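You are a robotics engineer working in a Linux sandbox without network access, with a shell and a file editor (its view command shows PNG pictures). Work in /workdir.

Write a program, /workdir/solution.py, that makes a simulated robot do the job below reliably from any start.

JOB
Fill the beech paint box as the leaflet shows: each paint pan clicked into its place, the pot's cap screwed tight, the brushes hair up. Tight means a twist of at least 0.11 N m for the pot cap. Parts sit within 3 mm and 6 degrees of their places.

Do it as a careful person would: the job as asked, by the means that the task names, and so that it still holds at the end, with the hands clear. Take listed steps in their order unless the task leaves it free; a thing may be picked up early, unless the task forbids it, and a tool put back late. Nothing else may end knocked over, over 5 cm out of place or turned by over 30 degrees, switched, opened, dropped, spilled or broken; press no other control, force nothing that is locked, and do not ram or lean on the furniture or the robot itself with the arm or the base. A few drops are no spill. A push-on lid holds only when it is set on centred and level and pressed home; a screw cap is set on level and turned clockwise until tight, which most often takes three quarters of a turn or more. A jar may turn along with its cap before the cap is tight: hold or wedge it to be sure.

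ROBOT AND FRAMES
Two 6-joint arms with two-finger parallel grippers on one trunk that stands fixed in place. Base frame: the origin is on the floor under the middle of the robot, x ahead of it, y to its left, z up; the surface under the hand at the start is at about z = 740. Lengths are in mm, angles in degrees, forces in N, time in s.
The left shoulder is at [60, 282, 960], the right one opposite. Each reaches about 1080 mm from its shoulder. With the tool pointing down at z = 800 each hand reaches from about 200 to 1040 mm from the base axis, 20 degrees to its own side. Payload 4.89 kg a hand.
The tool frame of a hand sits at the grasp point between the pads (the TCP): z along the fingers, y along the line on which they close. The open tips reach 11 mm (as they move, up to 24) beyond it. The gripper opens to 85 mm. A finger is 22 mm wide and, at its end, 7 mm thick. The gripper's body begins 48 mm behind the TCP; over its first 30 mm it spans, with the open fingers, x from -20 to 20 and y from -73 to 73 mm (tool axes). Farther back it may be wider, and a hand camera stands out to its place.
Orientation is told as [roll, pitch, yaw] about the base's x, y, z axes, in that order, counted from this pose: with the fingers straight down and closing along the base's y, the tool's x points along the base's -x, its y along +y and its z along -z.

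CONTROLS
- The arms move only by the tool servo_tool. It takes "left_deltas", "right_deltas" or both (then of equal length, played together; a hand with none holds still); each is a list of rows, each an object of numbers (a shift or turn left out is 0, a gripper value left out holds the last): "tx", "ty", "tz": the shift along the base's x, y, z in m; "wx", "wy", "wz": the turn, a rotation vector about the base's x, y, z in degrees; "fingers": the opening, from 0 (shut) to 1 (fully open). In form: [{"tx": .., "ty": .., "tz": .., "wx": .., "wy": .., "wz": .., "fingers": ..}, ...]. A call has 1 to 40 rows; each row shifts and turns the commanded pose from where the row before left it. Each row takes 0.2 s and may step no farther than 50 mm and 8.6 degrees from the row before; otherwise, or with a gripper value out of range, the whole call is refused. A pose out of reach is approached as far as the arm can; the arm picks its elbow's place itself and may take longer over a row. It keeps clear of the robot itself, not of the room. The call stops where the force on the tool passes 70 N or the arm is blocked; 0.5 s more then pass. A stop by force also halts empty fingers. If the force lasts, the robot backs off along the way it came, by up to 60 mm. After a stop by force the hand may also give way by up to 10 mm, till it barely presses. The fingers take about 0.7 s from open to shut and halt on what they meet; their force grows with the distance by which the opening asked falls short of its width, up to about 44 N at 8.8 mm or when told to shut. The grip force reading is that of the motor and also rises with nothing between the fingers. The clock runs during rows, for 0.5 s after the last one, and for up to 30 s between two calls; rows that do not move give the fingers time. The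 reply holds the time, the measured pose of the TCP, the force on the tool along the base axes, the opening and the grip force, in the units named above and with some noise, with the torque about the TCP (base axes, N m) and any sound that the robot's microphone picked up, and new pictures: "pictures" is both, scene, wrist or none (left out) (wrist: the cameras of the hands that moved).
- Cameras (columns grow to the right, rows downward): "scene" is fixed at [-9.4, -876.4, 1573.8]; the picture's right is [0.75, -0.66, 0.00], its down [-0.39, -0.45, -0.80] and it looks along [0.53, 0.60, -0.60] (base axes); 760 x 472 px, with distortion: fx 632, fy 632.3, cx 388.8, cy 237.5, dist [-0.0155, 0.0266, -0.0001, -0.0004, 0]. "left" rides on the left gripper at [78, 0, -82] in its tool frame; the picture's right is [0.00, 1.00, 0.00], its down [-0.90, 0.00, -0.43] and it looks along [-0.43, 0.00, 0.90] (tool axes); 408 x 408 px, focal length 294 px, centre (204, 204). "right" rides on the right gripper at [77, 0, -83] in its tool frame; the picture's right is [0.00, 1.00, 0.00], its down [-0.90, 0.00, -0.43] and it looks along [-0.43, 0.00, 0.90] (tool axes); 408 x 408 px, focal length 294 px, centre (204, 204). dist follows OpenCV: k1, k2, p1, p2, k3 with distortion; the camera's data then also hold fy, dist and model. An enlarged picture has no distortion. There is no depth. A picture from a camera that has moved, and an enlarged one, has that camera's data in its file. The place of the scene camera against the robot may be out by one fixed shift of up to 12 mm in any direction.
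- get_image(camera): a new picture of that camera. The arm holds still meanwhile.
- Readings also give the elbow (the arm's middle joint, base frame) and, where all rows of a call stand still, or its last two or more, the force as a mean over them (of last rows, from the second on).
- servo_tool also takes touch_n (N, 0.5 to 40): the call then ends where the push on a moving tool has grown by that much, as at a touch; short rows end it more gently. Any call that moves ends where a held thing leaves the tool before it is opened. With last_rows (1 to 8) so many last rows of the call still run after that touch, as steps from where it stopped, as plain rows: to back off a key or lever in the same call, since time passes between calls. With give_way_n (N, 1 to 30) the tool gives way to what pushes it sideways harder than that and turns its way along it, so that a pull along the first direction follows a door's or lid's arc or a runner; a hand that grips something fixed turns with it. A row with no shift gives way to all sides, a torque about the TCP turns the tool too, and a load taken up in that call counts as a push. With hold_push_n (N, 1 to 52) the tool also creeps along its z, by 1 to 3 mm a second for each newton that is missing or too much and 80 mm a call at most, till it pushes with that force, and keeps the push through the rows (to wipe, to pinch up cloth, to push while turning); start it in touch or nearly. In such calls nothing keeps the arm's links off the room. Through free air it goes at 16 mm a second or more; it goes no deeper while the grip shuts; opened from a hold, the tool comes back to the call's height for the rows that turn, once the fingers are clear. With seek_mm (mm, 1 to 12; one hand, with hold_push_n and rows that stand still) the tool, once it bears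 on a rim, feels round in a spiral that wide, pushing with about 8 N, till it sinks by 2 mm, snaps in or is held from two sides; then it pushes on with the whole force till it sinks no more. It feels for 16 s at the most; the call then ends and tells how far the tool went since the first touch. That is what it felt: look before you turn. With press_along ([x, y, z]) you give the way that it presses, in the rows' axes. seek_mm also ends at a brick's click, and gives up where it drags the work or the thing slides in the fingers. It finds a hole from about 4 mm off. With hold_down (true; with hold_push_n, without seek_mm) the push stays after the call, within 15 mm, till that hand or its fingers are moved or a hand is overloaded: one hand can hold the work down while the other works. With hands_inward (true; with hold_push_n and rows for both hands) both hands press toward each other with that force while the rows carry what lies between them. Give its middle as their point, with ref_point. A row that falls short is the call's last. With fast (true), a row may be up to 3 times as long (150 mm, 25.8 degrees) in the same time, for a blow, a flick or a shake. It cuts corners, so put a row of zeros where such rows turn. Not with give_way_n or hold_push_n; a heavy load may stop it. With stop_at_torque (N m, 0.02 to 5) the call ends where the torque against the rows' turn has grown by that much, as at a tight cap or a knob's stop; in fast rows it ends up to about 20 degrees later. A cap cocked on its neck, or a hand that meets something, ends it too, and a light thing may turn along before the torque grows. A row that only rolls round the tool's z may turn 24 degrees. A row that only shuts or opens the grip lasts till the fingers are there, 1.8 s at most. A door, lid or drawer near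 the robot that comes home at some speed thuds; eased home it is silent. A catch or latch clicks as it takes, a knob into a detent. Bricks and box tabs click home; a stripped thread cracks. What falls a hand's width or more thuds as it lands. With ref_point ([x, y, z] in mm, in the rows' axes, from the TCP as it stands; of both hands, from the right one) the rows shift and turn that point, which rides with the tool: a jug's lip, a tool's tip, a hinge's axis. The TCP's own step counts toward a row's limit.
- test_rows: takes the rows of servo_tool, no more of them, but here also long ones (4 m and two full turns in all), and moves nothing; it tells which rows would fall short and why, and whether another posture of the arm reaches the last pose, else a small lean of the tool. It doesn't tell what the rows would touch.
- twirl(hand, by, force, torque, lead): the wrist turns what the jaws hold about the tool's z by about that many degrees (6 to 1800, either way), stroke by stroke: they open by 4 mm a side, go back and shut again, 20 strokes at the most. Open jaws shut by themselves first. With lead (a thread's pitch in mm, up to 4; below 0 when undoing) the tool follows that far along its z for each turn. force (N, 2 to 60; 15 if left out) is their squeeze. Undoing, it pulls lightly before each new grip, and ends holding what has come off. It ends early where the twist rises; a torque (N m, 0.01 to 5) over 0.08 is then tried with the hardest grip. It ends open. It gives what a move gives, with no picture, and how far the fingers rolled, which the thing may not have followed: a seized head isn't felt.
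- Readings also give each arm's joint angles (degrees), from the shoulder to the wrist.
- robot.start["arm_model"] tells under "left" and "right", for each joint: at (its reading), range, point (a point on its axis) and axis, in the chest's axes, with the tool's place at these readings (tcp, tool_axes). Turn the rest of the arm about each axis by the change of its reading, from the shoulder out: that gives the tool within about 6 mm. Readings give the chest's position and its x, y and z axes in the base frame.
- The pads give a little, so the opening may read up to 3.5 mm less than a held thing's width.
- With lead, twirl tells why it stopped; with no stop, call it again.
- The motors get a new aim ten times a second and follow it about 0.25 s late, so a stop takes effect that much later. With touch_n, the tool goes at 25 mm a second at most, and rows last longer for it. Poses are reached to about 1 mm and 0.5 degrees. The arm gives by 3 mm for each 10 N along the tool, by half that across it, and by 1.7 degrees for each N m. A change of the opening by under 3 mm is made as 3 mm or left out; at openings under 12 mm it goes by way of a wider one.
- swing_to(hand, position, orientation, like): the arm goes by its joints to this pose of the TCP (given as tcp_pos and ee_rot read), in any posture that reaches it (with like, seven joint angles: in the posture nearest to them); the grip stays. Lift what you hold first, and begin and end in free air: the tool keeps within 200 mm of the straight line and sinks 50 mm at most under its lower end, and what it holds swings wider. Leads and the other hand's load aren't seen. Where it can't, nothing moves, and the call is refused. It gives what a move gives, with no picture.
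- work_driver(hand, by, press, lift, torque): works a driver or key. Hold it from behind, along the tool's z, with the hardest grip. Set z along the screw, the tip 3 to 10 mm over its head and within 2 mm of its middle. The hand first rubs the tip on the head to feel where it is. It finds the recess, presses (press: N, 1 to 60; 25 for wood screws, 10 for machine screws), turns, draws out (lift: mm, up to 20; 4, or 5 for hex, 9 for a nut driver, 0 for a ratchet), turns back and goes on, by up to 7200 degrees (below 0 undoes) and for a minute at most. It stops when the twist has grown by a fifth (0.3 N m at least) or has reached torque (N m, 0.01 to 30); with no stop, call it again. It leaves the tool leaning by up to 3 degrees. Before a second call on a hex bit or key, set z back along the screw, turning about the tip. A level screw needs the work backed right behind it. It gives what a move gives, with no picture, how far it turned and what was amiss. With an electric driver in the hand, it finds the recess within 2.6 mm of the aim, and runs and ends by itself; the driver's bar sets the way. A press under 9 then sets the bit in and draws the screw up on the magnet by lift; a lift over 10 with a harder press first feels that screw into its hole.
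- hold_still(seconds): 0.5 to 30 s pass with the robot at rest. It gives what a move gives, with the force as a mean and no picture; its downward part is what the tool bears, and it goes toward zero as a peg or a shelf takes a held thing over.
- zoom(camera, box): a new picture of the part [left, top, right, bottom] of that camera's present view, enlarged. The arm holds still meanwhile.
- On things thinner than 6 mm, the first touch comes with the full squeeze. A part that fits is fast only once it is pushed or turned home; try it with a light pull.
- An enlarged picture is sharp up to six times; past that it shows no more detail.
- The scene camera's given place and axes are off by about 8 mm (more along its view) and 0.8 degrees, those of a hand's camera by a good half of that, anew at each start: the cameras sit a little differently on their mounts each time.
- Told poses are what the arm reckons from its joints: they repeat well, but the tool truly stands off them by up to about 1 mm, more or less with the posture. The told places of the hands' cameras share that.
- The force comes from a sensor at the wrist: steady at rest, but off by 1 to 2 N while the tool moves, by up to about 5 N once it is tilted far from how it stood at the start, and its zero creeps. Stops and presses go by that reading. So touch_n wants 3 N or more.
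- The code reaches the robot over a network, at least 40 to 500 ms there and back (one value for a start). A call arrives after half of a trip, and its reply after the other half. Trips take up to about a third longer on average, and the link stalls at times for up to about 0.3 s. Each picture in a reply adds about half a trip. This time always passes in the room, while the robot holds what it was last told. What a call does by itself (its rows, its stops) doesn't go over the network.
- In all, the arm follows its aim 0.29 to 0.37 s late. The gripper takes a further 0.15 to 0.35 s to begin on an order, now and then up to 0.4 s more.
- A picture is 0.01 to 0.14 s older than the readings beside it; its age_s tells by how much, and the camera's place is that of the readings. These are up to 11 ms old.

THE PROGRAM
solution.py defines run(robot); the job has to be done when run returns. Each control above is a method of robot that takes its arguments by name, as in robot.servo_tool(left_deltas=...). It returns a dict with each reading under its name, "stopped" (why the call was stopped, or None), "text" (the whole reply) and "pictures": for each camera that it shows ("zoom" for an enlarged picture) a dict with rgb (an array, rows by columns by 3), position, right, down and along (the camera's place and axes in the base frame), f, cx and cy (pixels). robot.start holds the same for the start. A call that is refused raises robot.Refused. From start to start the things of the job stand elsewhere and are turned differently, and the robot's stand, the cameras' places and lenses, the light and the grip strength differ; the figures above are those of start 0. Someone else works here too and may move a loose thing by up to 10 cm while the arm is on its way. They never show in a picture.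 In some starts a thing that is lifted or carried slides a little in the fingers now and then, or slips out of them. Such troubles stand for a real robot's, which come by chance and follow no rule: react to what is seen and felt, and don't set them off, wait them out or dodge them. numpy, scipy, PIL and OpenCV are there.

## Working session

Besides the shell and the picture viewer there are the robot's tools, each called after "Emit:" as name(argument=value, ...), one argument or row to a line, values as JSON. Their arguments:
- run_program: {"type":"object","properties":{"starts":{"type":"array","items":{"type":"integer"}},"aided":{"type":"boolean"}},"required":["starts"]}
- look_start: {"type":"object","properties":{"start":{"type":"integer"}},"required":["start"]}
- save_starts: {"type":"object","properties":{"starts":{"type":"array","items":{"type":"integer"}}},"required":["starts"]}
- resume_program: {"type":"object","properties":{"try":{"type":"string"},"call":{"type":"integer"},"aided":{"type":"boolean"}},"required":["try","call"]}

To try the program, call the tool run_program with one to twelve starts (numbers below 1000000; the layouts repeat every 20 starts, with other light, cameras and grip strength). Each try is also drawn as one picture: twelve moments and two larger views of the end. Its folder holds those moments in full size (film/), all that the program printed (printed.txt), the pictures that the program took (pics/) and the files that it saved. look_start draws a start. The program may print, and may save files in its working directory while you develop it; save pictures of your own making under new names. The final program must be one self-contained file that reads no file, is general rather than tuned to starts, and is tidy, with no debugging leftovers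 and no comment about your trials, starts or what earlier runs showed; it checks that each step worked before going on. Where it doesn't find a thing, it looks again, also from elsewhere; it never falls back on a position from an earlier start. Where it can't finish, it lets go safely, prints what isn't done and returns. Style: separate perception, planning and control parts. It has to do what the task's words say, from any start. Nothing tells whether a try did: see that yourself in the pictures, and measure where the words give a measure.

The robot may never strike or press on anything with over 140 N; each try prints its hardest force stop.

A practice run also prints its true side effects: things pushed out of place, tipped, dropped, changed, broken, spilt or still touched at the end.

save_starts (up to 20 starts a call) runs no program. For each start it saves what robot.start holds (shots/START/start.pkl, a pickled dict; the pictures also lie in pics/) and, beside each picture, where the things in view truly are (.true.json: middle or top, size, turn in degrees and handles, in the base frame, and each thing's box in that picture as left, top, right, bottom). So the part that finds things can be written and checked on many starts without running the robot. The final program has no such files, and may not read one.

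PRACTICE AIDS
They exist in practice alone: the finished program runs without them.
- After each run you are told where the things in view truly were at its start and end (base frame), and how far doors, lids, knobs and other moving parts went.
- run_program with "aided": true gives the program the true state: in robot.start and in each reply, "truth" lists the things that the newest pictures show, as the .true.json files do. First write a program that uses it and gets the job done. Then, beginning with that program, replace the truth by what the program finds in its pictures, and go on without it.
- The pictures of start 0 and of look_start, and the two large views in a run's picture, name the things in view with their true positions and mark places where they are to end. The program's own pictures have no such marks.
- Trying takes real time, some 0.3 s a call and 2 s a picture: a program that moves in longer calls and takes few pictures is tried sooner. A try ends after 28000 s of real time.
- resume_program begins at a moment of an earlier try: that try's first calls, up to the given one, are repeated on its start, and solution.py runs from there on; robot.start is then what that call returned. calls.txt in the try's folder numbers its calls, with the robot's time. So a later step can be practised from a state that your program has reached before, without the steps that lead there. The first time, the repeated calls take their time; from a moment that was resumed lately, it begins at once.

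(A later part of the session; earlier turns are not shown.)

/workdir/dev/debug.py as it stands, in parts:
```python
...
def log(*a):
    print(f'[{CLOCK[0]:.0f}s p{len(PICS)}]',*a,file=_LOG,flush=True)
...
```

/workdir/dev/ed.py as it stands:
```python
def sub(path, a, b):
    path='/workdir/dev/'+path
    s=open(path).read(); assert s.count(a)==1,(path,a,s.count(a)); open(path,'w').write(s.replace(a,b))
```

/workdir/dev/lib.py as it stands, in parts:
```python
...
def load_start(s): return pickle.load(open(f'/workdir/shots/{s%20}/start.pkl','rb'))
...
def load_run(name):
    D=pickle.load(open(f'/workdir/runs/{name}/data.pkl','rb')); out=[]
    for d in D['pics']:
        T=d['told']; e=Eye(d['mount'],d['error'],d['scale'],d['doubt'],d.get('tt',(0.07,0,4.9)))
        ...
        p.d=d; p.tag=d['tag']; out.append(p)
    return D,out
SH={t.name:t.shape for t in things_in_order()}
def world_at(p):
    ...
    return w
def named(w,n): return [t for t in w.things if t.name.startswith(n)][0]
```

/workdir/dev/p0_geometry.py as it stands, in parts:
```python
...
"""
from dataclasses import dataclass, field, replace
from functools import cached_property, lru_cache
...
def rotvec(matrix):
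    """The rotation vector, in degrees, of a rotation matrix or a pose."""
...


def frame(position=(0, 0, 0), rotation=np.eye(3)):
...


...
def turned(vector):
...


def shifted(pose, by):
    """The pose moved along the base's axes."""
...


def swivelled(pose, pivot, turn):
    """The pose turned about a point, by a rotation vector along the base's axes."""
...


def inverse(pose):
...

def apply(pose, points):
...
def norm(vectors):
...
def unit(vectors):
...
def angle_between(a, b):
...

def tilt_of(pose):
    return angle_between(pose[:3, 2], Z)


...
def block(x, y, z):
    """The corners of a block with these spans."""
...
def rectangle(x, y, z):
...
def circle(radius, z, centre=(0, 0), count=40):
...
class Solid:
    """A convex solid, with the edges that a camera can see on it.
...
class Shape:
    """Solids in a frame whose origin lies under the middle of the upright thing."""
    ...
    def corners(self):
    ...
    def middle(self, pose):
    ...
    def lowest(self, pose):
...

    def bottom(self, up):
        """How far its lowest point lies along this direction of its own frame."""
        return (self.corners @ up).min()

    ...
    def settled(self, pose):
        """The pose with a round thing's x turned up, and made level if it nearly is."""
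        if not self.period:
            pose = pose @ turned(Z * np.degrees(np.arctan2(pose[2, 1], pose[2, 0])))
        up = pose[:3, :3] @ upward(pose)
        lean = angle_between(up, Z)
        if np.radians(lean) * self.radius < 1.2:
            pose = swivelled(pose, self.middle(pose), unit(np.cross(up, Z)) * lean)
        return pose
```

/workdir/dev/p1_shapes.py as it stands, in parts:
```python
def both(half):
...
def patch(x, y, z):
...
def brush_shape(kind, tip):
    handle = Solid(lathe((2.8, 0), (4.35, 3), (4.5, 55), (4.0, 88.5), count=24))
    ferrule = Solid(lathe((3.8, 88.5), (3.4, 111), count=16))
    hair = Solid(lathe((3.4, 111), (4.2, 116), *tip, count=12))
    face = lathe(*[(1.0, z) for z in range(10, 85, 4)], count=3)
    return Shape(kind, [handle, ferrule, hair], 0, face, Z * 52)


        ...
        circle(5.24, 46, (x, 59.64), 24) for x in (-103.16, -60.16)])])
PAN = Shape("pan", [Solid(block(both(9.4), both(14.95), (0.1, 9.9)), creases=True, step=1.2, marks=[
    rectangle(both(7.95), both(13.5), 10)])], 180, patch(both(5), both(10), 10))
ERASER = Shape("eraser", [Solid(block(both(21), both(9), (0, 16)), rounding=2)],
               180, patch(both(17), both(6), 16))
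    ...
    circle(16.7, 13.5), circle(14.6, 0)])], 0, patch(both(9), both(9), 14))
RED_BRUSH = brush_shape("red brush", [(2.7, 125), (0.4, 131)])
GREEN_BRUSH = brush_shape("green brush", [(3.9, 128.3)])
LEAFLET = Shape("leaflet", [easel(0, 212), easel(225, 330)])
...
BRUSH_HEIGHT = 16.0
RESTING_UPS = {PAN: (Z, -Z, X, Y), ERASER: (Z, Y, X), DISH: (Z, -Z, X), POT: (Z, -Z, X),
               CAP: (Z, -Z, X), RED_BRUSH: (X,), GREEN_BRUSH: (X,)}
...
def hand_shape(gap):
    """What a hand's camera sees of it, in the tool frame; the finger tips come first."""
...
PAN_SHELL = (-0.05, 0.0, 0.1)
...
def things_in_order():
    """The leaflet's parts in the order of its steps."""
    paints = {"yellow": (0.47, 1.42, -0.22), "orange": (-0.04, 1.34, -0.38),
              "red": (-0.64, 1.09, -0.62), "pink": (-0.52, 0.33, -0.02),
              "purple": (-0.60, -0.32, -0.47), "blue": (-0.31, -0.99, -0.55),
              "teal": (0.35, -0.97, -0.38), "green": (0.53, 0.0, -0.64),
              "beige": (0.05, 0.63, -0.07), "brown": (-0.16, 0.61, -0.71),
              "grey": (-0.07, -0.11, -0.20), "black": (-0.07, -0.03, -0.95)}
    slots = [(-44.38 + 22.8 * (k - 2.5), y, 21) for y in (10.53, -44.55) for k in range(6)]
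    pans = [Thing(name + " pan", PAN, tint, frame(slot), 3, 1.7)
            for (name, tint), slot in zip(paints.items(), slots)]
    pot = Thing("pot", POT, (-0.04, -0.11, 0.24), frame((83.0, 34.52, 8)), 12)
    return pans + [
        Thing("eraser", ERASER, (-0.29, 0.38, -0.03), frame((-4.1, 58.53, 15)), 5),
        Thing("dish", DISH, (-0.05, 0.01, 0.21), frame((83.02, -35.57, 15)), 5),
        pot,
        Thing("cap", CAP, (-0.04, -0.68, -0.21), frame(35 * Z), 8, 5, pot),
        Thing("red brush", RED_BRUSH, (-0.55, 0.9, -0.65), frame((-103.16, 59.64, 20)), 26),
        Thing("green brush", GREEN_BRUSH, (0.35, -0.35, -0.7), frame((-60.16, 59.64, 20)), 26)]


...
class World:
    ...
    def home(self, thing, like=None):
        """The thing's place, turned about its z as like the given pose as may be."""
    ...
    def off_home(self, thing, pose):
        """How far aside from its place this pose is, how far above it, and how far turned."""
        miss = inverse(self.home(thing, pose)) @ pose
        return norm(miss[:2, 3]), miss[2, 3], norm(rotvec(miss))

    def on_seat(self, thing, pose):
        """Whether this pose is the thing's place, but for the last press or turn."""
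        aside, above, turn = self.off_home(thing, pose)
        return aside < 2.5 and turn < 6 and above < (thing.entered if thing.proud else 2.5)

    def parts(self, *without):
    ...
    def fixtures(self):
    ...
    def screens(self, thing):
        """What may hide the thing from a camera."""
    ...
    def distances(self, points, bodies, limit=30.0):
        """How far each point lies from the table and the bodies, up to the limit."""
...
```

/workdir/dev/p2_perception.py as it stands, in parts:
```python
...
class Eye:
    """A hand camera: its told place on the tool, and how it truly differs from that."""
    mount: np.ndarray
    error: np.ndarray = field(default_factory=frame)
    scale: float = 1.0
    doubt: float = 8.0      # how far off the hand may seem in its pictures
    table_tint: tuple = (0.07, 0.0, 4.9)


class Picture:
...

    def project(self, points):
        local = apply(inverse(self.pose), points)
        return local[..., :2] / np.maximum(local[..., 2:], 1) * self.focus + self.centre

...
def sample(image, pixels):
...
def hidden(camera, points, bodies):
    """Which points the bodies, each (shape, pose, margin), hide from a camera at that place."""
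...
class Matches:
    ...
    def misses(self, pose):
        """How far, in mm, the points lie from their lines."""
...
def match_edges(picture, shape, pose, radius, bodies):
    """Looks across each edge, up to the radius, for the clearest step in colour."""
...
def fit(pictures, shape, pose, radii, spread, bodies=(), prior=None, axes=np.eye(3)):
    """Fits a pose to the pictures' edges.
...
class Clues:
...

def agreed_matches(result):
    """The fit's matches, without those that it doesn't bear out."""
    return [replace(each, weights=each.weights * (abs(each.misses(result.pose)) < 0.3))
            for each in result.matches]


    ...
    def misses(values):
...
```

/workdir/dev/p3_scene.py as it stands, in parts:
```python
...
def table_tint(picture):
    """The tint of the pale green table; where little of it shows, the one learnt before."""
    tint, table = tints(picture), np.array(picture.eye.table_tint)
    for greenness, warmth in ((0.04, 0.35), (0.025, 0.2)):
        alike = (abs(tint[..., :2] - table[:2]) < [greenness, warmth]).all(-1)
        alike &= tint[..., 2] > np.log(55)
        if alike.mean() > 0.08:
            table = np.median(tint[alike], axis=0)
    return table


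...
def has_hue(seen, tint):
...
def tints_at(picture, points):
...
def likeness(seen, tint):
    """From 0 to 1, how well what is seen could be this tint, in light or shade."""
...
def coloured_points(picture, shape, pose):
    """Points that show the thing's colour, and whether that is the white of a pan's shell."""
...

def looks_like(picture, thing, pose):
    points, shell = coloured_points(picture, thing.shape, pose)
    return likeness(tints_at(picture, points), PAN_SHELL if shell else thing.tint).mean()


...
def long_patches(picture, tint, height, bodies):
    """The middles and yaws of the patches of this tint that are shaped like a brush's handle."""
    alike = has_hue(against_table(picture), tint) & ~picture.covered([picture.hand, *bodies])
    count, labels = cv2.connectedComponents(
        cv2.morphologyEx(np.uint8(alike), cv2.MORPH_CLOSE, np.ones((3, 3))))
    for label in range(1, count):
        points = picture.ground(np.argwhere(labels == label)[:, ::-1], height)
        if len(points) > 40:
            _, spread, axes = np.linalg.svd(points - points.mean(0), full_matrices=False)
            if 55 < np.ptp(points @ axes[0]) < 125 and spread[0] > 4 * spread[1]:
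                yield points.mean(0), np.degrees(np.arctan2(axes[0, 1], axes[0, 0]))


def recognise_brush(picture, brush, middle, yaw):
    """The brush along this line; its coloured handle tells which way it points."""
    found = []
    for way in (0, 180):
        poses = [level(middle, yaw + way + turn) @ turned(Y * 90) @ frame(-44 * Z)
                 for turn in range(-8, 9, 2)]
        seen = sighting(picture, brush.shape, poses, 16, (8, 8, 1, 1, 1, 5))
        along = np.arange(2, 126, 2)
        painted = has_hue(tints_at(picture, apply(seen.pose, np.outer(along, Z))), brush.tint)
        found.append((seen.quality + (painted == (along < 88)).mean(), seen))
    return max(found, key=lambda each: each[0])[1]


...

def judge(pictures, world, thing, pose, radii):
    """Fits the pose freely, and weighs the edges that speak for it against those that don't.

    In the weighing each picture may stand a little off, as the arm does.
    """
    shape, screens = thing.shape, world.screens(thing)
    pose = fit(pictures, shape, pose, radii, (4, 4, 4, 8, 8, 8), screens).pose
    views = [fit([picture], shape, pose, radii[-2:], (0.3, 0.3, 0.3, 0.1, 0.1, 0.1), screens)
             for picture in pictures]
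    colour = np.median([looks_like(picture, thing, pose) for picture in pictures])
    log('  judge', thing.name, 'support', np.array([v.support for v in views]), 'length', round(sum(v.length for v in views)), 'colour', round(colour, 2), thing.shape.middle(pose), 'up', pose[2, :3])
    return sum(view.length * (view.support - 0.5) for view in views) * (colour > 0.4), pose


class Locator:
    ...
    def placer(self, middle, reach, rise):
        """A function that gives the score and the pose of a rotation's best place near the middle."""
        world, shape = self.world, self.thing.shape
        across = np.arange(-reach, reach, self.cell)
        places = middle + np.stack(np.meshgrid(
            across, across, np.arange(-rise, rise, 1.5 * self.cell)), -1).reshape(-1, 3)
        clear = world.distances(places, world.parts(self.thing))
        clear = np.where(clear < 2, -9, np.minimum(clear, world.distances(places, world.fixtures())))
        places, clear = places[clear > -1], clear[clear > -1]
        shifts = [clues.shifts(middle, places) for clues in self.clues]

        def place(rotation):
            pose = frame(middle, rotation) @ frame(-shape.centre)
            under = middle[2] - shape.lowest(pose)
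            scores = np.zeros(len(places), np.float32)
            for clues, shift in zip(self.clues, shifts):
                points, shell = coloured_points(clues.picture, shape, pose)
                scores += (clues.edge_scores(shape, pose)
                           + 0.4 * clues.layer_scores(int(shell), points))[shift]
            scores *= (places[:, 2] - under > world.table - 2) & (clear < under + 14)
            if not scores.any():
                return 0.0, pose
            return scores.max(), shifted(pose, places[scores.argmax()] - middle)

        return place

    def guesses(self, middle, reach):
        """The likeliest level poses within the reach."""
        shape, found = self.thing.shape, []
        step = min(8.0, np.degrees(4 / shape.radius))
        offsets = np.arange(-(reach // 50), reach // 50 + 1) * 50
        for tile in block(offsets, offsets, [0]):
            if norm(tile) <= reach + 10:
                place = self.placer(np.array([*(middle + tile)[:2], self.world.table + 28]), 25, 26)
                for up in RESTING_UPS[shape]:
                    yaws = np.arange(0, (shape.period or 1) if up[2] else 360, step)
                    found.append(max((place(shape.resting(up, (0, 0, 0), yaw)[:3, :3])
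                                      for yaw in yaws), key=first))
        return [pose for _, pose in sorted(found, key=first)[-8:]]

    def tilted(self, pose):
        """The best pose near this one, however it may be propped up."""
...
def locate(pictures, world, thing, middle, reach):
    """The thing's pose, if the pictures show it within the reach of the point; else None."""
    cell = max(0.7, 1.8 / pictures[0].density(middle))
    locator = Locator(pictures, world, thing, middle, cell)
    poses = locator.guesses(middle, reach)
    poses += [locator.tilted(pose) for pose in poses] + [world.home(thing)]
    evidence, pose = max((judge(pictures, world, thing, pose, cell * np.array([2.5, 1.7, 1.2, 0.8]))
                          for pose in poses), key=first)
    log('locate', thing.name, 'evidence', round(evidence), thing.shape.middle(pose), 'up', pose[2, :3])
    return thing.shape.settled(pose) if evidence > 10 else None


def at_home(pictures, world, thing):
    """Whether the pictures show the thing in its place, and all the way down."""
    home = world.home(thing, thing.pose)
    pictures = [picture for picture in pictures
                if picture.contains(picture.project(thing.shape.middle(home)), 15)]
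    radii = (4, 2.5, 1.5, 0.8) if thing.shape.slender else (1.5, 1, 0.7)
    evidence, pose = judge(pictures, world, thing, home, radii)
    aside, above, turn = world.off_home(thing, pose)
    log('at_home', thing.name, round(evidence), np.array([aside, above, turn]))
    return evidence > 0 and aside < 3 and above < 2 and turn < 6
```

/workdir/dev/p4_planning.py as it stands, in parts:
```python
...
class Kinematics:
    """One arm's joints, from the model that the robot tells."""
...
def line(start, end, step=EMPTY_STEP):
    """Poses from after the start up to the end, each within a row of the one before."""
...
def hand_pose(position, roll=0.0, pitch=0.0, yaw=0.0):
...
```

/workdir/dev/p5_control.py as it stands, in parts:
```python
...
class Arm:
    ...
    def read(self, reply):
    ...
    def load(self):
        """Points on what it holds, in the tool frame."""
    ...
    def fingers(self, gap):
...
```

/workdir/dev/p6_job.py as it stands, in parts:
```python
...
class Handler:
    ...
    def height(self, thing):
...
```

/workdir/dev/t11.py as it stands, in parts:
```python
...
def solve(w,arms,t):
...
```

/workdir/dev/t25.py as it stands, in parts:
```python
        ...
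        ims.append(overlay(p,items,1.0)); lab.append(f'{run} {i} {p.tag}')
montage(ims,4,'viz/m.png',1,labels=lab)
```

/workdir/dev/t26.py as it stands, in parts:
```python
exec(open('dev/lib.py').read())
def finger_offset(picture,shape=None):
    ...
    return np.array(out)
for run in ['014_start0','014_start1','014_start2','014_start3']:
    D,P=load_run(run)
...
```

```bash
cd /workdir && grep -h "crack" runs/014_*/log.txt | head -3; for r in 0 1 2 3; do grep -A3 "plan eraser" runs/014_start$r/log.txt | grep gripped | head -1 | cut -c1-150; grep "view_box" runs/014_start$r/log.txt | awk '{print $4}' | sort | head -4 | tr '\n' ' '; grep "at_home" runs/014_start$r/log.txt | head -18 | awk '{printf "%s ", $0; print ""}' | cut -d']' -f2 | tr '\n' ';' | cut -c1-900; echo; done
cat > dev/t27.py <<'E'
exec(open('dev/lib.py').read())
ims=[]
for run,i,name in [('014_start1',242,'red brush'),('014_start1',243,'red brush'),('014_start1',244,'red brush'),('014_start1',261,'red brush'),('014_start1',262,'green brush'),('014_start1',263,'green brush'),('014_start1',264,'green brush'),('014_start1',268,'green brush')]:
    D,P=load_run(run); p=P[i]; sh=SH[name]
    pose=P[i+1].d['things'][name][0] if i in(242,262) else p.d['things'][name][0]
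    if i in (261,268): pose=world_at(p).home(named(world_at(p),name))@frame(3.2*Z)
    pose=fit([p],sh,pose,(1.5,1,0.7),(3,3,3,1,1,1)).pose if i in(261,268) else pose
    ax=pose[:3,2]; side=unit(np.cross(ax,p.pose[:3,3]-pose[:3,3]))
    zs=np.arange(-5,137,0.1); ss=np.arange(-7,7,0.1)
    pts=pose[:3,3]+zs[None,:,None]*ax+ss[:,None,None]*side
    im=sample(p.rgb,p.project(pts)); im=np.clip(im*1.5,0,255).astype(np.uint8)
    for s in sh.solids:
        prof=np.unique(np.c_[norm(s.corners[:,:2]),s.corners[:,2]].round(2),axis=0)
        for r,z in prof:
            for sg in (1,-1): cv2.circle(im,(int((z+5)*10),int((sg*r+7)*10)),2,(0,0,255),-1)
    for z in range(0,131,10): cv2.line(im,((z+5)*10,0),((z+5)*10,8),(255,255,0))
    cv2.putText(im,str(i),(2,20),0,0.5,(255,255,0)); ims.append(im)
cv2.imwrite('viz/m.png',np.vstack(ims)[...,::-1])
E
python3 dev/t27.py; python3 - <<'E'
import json,glob
for f in glob.glob('/workdir/shots/[0-3]/pics/*scene*.true.json'):
    d=json.load(open(f)); d=d if isinstance(d,list) else d.get('things',d)
    print([ (t['name'],t.get('size')) for t in d if 'brush' in t['name']])
E
```

```text
[747s p198] gripped [572.8, -171.6, 771.4] [-0.2, 0.3, -28.5] F [0.0, 0.3, 1.0] M [-0.08, -0.01, 0.01] gap 16.3 43.5 |  
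0.33 0.5 0.72 0.74  at_home yellow pan 140 [0.03 0.11 1.05; at_home orange pan 162 [0.1  0.2  1.33; at_home red pan 212 [0.11 0.19 1.04; at_home pink pan 404 [0.24 0.16 1.22; at_home purple pan 429 [0.2  0.21 0.74; at_home blue pan 473 [0.24 0.23 0.59; at_home teal pan 197 [0.03 0.25 1.17; at_home green pan 164 [0.05 0.33 1.26; at_home beige pan 207 [0.15 0.41 1.76; at_home brown pan 317 [0.15 0.32 0.88; at_home grey pan 429 [0.27 0.29 1.11; at_home black pan 447 [0.17 0.33 0.37; at_home eraser 141 [ 0.41 -0.58  0.87; at_home dish 728 [0.64 0.15 0.3 ; at_home pot 0 [ 0.44 -0.74  1.84; at_home cap 345 [ 0.24 -0.24  1.09; at_home yellow pan 161 [0.05 0.18 0.89; at_home orange pan 111 [0.03 0.27 1.05;

[629s p194] gripped [699.6, -517.7, 770.6] [0.3, 0.3, 74.7] F [-0.4, 0.2, 0.7] M [-0.01, -0.07, 0.0] gap 16.7 28.3 |  
0.77 0.79 0.81 0.81  at_home yellow pan 212 [0.01 0.16 0.97; at_home orange pan 258 [0.05 0.2  0.84; at_home red pan 291 [0.1  0.19 0.73; at_home pink pan 414 [0.18 0.23 0.91; at_home purple pan 475 [0.2  0.24 0.59; at_home blue pan 500 [0.25 0.25 0.48; at_home teal pan 290 [0.05 0.38 1.31; at_home green pan 215 [0.13 0.45 1.45; at_home beige pan 250 [0.17 0.6  1.64; at_home brown pan 466 [0.22 0.49 0.96; at_home grey pan 496 [0.33 0.48 1.  ; at_home black pan 481 [0.31 0.46 0.52; at_home eraser 81 [ 1.63 -0.02  4.67; at_home dish 701 [0.38 0.19 0.17; at_home pot 0 [ 0.41 -1.18  0.85; at_home cap 330 [ 0.92 -0.02  1.01; at_home red brush 156 [0.67 2.97 0.11; at_home green brush 181 [0.61 1.14 0.42;

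[560s p168] gripped [435.4, -227.4, 770.8] [0.2, -0.1, -102.0] F [0.1, 0.1, 0.5] M [-0.04, 0.03, 0.02] gap 16.3 36.8 |  
0.73 0.74 0.74 0.74  at_home yellow pan 171 [0.08 0.41 1.77; at_home orange pan 275 [0.06 0.33 1.52; at_home red pan 223 [0.05 0.48 1.52; at_home pink pan 312 [0.09 0.47 1.19; at_home purple pan 437 [0.15 0.47 0.73; at_home blue pan 452 [0.17 0.41 0.57; at_home teal pan 187 [0.13 0.37 1.23; at_home green pan 157 [0.06 0.47 1.03; at_home beige pan 149 [0.12 0.49 1.06; at_home brown pan 179 [0.04 0.55 0.66; at_home grey pan 403 [0.1  0.49 0.66; at_home black pan 403 [0.15 0.51 0.17; at_home eraser 137 [ 1.33 -0.75  3.56; at_home dish 686 [ 0.13 -0.04  0.7 ; at_home pot 0 [ 0.42 -0.82  2.24; at_home cap 371 [ 0.48 -0.32  1.16; at_home red brush 56 [0.68 3.16 0.43; at_home green brush 0 [0.73 2.92 0.49;

[764s p244] gripped [469.8, -182.4, 770.5] [-0.3, -0.1, -73.2] F [0.2, 0.3, 1.3] M [-0.06, 0.04, -0.02] gap 16.4 33.8 |  
0.66 0.69 0.73 0.73 
[('red paintbrush', [9.0, 9.0, 131.0]), ('green paintbrush', [9.0, 9.0, 128.0])]
[('red paintbrush', [9.0, 9.0, 131.0]), ('green paintbrush', [9.0, 9.0, 128.0])]
[('red paintbrush', [9.0, 9.0, 131.0]), ('green paintbrush', [9.0, 9.0, 128.0])]
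[('red paintbrush', [9.0, 9.0, 131.0]), ('green paintbrush', [9.0, 9.0, 128.0])]
```

View /workdir/viz/m.png

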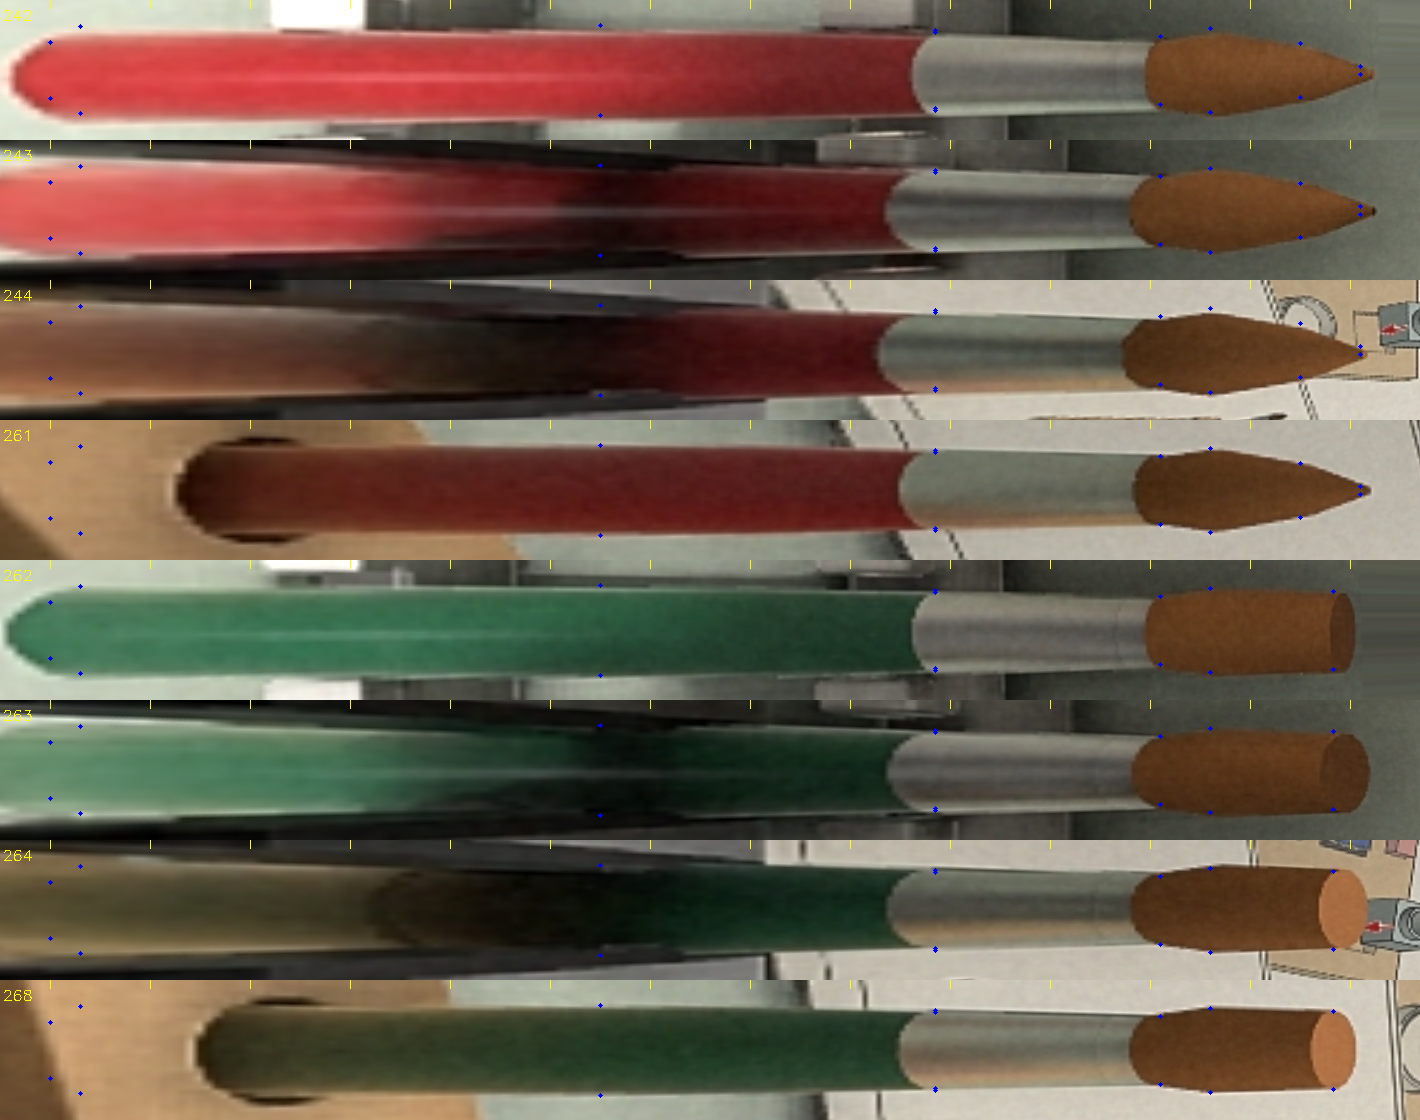

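```bash
cd /workdir && cp -r dev dev_bak_014 2>/dev/null; cat dev/ed.py; cat > /tmp/e1.py <<'E'
import sys; sys.path.insert(0,'/workdir/dev')
from ed import sub
f='/workdir/dev/p0_geometry.py'
sub(f,"from dataclasses import","from copy import copy\nfrom dataclasses import")
sub(f,'''def tilt_of(pose):''','''def alike(a, b, distance, angle):
    """Whether two poses differ by less than that."""
    return norm(a[:3, 3] - b[:3, 3]) < distance and norm(rotvec(a @ inverse(b))) < angle


def turn_between(a, b):
    """The least turn that takes one direction to another."""
    return unit(np.cross(a, b)) * angle_between(a, b)


def tilt_of(pose):''')
sub(f,'''        lean = angle_between(up, Z)
        if np.radians(lean) * self.radius < 1.2:
            pose = swivelled(pose, self.middle(pose), unit(np.cross(up, Z)) * lean)
''','''        if np.radians(angle_between(up, Z)) * self.radius < 1.2:
            pose = swivelled(pose, self.middle(pose), turn_between(up, Z))
''')
sub(f,'''    def bottom(self, up):''','''    def lowered(self, pose, height):
        """The pose moved up or down until its lowest point is at this height."""
        return shifted(pose, Z * (height - self.lowest(pose)))

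    def bottom(self, up):''')
f='/workdir/dev/p1_shapes.py'
sub(f,'''(2.8, 0), (4.35, 3), (4.5, 55), (4.0, 88.5)''','''(2.8, 0), (4.2, 3), (4.35, 50), (3.9, 87.5)''')
sub(f,'''(3.8, 88.5), (3.4, 111)''','''(3.7, 87.5), (3.35, 110)''')
sub(f,'''(3.4, 111), (4.2, 116), *tip''','''(3.35, 110), (4.05, 115.3), *tip''')
sub(f,'''[(2.7, 125), (0.4, 131)]''','''[(2.6, 124.2), (0.4, 131)]''')
sub(f,'''[(3.9, 128.3)]''','''[(3.7, 128.2)]''')
sub(f,'''PAN = Shape("pan", [Solid(block(both(9.4), both(14.95), (0.1, 9.9)), creases=True, step=1.2, marks=[
    rectangle(both(7.95), both(13.5), 10)])], 180, patch(both(5), both(10), 10))''','''PAN = Shape("pan", [Solid(block(both(9.4), both(14.95), (0.1, 9.9)), creases=True, step=1.2,
                          marks=[rectangle(both(7.95), both(13.5), 10)])],
            180, patch(both(5), both(10), 10))''')
sub(f,'''ERASER: (Z, Y, X)''','''ERASER: (Z, X)''')
sub(f,'''frame(35 * Z), 8, 5, pot''','''frame(35 * Z), 9, 5, pot''')
sub(f,'''frame((-103.16, 59.64, 20)), 26)''','''frame((-103.16, 59.64, 23)), 23)''')
sub(f,'''frame((-60.16, 59.64, 20)), 26)''','''frame((-60.16, 59.64, 23)), 23)''')
sub(f,'''        """How far aside from its place this pose is, how far above it, and how far turned."""
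        miss = inverse(self.home(thing, pose)) @ pose
        return norm(miss[:2, 3]), miss[2, 3], norm(rotvec(miss))
''','''        """How far aside from its place the thing's middle is, how far above, how far turned."""
        miss = inverse(self.home(thing, pose)) @ pose
        shift = thing.shape.middle(miss) - thing.shape.centre
        return norm(shift[:2]), shift[2], norm(rotvec(miss))
''')
sub(f,'''        return aside < 2.5 and turn < 6 and above < (thing.entered if thing.proud else 2.5)
''','''        return aside < 2.4 and turn < 6 and above < (thing.entered if thing.proud else 2.5)

    def stances(self, thing):
        """The poses that a thing may have in its place; a brush has room to lean."""
        home = self.home(thing, thing.pose)
        leans = block(*[(0, -3.5, 3.5)] * 2, [0]) if thing.shape.slender else [0 * Z]
        return [swivelled(home, apply(home, 10 * Z), lean) for lean in leans]
''')

f='/workdir/dev/p2_perception.py'
sub(f,'''    table_tint: tuple = (0.07, 0.0, 4.9)
''','''    middle: float = 0.0     # where along the tool's y it sees the middle between the fingers
    table_tint: tuple = (0.07, 0.0, 4.9)
''')
sub(f,'''    def project(self, points):''','''    def seen_from(self, tool, gap):
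        """The same camera at another pose of the tool, to tell what would be in view."""
        view = copy(self)
        view.tool, view.told, view.gap = tool, tool @ self.eye.mount, gap
        return view

    def project(self, points):''')
sub(f,'''def agreed_matches(result):''','''def finger_middle(pictures):
    """Where along the tool's y the pictures show the middle between the open fingers."""
    shifts, sides = [], []
    for picture in pictures:
        tool, tips = picture.tool, Shape("tips", hand_shape(round(picture.gap)).solids[:2])
        matches = match_edges(picture, tips, tool, 2.5, [])
        slopes = matches.slopes(tool, tool[:3, 3])[:, :3] @ tool[:3, 1]
        inner = (abs(slopes) > 0.8) & (abs(matches.points[:, 1]) < picture.gap / 2 + 3) \\
            & (matches.weights > 0)
        shifts.extend(-matches.misses(tool)[inner] / slopes[inner])
        sides.extend(matches.points[inner, 1] > 0)
    return np.mean([np.median(np.compress(np.equal(sides, side), shifts)) for side in (0, 1)])


def agreed_matches(result):''')

f='/workdir/dev/p3_scene.py'
sub(f,'''            alike = (abs''','''            alike = (abs''') if False else None
s=open(f).read()
s=s.replace("        alike = (abs(tint[..., :2]","        plain = (abs(tint[..., :2]").replace("        alike &= tint","        plain &= tint").replace("if alike.mean()","if plain.mean()").replace("tint[alike]","tint[plain]")
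s=s.replace("    alike = has_hue(","    painted = has_hue(").replace("np.uint8(alike)","np.uint8(painted)")
open(f,'w').write(s)
sub(f,'''def looks_like(picture, thing, pose):
    points, shell = coloured_points(picture, thing.shape, pose)
    return likeness(tints_at(picture, points), PAN_SHELL if shell else thing.tint).mean()
''','''def has_its_colour(pictures, world, thing, pose):
    """Whether the thing's colour shows at this pose; in its place, only a pan's has to."""
    if thing.shape is not PAN and alike(pose, world.home(thing, pose), 8, 8):
        return True
    shares = []
    for picture in pictures:
        points, shell = coloured_points(picture, thing.shape, pose)
        shown = ~hidden(picture.pose[:3, 3], points, world.screens(thing))
        if shown.any():
            seen = tints_at(picture, points[shown])
            shares.append(likeness(seen, PAN_SHELL if shell else thing.tint).mean())
    log('  colour', thing.name, np.array(shares))
    return bool(shares) and np.median(shares) > 0.4
''')
sub(f,'''    return max(found, key=lambda each: each[0])[1]''','''    return max(found, key=first)[1]''')
sub(f,'''def judge(pictures, world, thing, pose, radii):
    """Fits the pose freely, and weighs''','''def judge(pictures, world, thing, pose, radii, turn=8.0):
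    """Fits the pose, and weighs''')
sub(f,'''(4, 4, 4, 8, 8, 8), screens).pose''','''(4, 4, 4, turn, turn, turn), screens).pose''')
sub(f,'''    colour = np.median([looks_like(picture, thing, pose) for picture in pictures])
    log('  judge', thing.name, 'support', np.array([v.support for v in views]), 'length', round(sum(v.length for v in views)), 'colour', round(colour, 2), thing.shape.middle(pose), 'up', pose[2, :3])
    return sum(view.length * (view.support - 0.5) for view in views) * (colour > 0.4), pose
''','''    evidence = sum(view.length * (view.support - 0.5) for view in views)
    log('  judge', thing.name, round(evidence), 'support', np.array([v.support for v in views]), 'length', round(sum(v.length for v in views)), thing.shape.middle(pose), 'up', pose[2, :3])
    return evidence * has_its_colour(pictures, world, thing, pose), pose
''')
sub(f,'''        """A function that gives the score and the pose of a rotation's best place near the middle."""''','''        """A function from a rotation to the score and pose of its best place near the middle."""''')
sub(f,'''        clear = np.where(clear < 2, -9, np.minimum(clear, world.distances(places, world.fixtures())))
''','''        places, clear = places[clear > 2], clear[clear > 2]
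        clear = np.minimum(clear, world.distances(places, world.fixtures()))
''')
sub(f,'''                place = self.placer(np.array([*(middle + tile)[:2], self.world.table + 28]), 25, 26)
''','''                place = self.placer(np.r_[(middle + tile)[:2], self.world.table + 28], 25, 26)
''')
sub(f,'''    poses += [locator.tilted(pose) for pose in poses] + [world.home(thing)]
    evidence, pose = max((judge(pictures, world, thing, pose, cell * np.array([2.5, 1.7, 1.2, 0.8]))
                          for pose in poses), key=first)
''','''    poses += [locator.tilted(pose) for pose in poses] + world.stances(thing)
    radii = cell * np.array([2.5, 1.7, 1.2, 0.8])
    evidence, pose = max((judge(pictures, world, thing, pose, radii) for pose in poses), key=first)
''')
sub(f,'''if evidence > 10 else None''','''if evidence > 35 else None''')
s=open(f).read(); i=s.index('def at_home(')
s=s[:i]+'''def at_home(pictures, world, thing):
    """Whether the pictures show the thing in its place, and all the way down."""
    radii = (3, 2, 1.2, 0.8) if thing.shape.slender else (1.2, 0.9, 0.7)
    evidence, pose = max((judge(pictures, world, thing, pose, radii)
                          for pose in world.stances(thing)), key=first)
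    above = world.off_home(thing, pose)[1]
    log('at_home', thing.name, round(evidence), np.array(world.off_home(thing, pose)))
    return evidence > 0 and world.on_seat(thing, pose) and not (thing.proud and above > 1.2)
'''
open(f,'w').write(s)
E
python3 /tmp/e1.py && grep -n "looks_like" dev/p*.py
```

```text
def sub(path, a, b):
    path='/workdir/dev/'+path
    s=open(path).read(); assert s.count(a)==1,(path,a,s.count(a)); open(path,'w').write(s.replace(a,b))Traceback (most recent call last):
  File "/tmp/e1.py", line 4, in <module>
    sub(f,"from dataclasses import","from copy import copy\nfrom dataclasses import")
    ~~~^^^^^^^^^^^^^^^^^^^^^^^^^^^^^^^^^^^^^^^^^^^^^^^^^^^^^^^^^^^^^^^^^^^^^^^^^^^^^^
  File "/workdir/dev/ed.py", line 3, in sub
    s=open(path).read(); assert s.count(a)==1,(path,a,s.count(a)); open(path,'w').write(s.replace(a,b))
      ~~~~^^^^^^
FileNotFoundError: [Errno 2] No such file or directory: '/workdir/dev//workdir/dev/p0_geometry.py'
```

```bash
cd /workdir && sed -i "s#path='/workdir/dev/'+path#path=path if path.startswith('/') else '/workdir/dev/'+path#" dev/ed.py && python3 /tmp/e1.py && grep -n "looks_like" dev/p*.py; cat dev/t11.py
```

```text
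dev/p6_job.py:19:        log('lying', thing.name, round(seen.quality, 2), round(looks_like(picture, thing, seen.pose), 2), P6(inverse(pose) @ seen.pose))
dev/p6_job.py:20:        if seen.quality < 0.4 or looks_like(picture, thing, seen.pose) < 0.4:
dev/p6_job.py:72:        log('seated', round(result.support, 2), round(result.length), round(looks_like(picture, thing, result.pose), 2), P6(inverse(home) @ result.pose))
exec(open('dev/lib.py').read())
class A:
    def __init__(s,st,side):
        s.side=side; s.kinematics=Kinematics(st,side); s.joints=s.kinematics.solve(parking_pose(side)); s.busy=False; s.eye=Eye(told_mount(st,side)); s.pose=parking_pose(side)
LF={0:(892,-30,.5),1:(824,-186,.5),2:(756,-30,2),3:(732,30,-4),4:(752,-14,-1),5:(752,-34,-1),6:(748,138,.5),7:(748,114,2),8:(748,-174,-1),9:(848,94,.5)}
def mk(s,flip=0):
    st=load_start(s); tr=truths(s); arms=[A(st,'left'),A(st,'right')]
    w=World(things_in_order()); b=tr['beech paint box']; w.box=level([*b['centre'][:2],740],b['yaw']); w.leaflet=level([*LF[s][:2],740],LF[s][2])
    for t in w.things:
        n={'eraser':'block eraser','dish':'mixing dish','pot':'square water pot','cap':'pot cap'}.get(t.name,t.name.replace(' pan',' paint pan').replace(' brush',' paintbrush'))
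        if n not in tr: continue
        d=tr[n]
        if 'brush' in n:
            yaw=(d['yaw']+90)%180-90-90+180*flip
            t.pose=t.shape.settled(t.shape.resting(-X,[*d['centre'][:2],751.5],yaw))
            w.brush_rests[n]=level([*t.pose[:2,3],740],yaw)
        else: t.pose=level([*d['centre'][:2],740],d['yaw'])
    return w,arms
def solve(w,arms,t):
    out=[]
    for k in range(4):
        t0=time.time(); m=Planner(w,arms,t).carry(); t1=time.time()
        if m is None: out.append(f'{t.name}:NONE t{t1-t0:.1f}'); break
        a=m.arm; p0=shifted(t.pose@m.hold,Z*HOVER); p1=shifted(m.goal@m.hold,Z*HOVER)
        pa=plan_path(w,a.kinematics,a.pose,a.joints,p0,m.opening,w.obstacles())
        out.append(f"{t.name.split()[0]}:{a.side[0]}{'' if m.home else '*'} w{m.width:.0f} l{angle_between(p0[:3,2],-Z):.0f}/{angle_between(p1[:3,2],-Z):.0f} p{pa and len(pa)} t{t1-t0:.1f}")
        for o in arms:
            o.busy=o is a; o.pose=shifted(p1,Z*30) if o is a else parking_pose(o.side); o.joints=o.kinematics.solve(o.pose)
        t.pose=m.goal
        if m.home: t.done=True; break
    return out
if __name__=='__main__':
  for s in eval(sys.argv[1]):
    for flip in (0,1):
        w,arms=mk(s,flip); out=[]
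        for t in w.things:
            if t.base and t.base.pose is None: t.base.pose=w.home(t.base)
            if t.pose is None or (flip and not t.shape.slender): t.pose=w.home(t); t.done=True; continue
            o=solve(w,arms,t)
            if t.shape.slender or len(o)>1 or ' l0/0' not in o[0]: out+=o
        print(s,flip,' | '.join(out))
```

```bash
cd /workdir && python3 - <<'E'
exec(open('dev/lib.py').read())
st=load_start(0)
for s in ('left','right'):
    k=Kinematics(st,s); print(k.low,k.high,k.zero); print(k.points)
k=Kinematics(st,'right')
p=hand_pose((637.6, -46.2, 822.6),0.4, 63.2, 81.6)
for d in (0,25,50): print(d,k.solve(p@frame(-Z*d)),k.solve(shifted(p,Z*d)))
E
```

```text
[-170.  -95.    2.  -66. -170. -175.] [170. 112. 164. 273. 170. 175.] [ -0.17   2.02 107.19 109.2   89.96  -0.17]
[[  60.   419.9  960.1]
 [  60.4  281.9  960.1]
 [  75.   412.9 1384.8]
 [ 445.2  414.  1255.8]
 [ 445.6  287.  1255.8]
 [ 545.5  287.3 1155.8]]
[-170.  -95.    2.  -66. -170. -175.] [170. 112. 164. 273. 170. 175.] [ 14.96  14.37  89.41 103.79  89.84  14.98]
[[  60.  -420.1  960.1]
 [  24.4 -286.8  960.1]
 [ 160.1 -386.1 1371.8]
 [ 527.9 -287.8 1278.4]
 [ 495.1 -165.1 1278.4]
 [ 591.7 -139.  1178.4]]
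0 [ 34.78  69.42  34.9   50.54 130.25 -25.52] [ 34.78  69.42  34.9   50.54 130.25 -25.52]
25 [ 35.86  73.85  24.08  43.6  129.37 -24.69] [ 34.78  68.06  33.92  48.19 130.25 -25.52]
50 None [ 34.78  66.92  32.51  45.64 130.25 -25.52]
```

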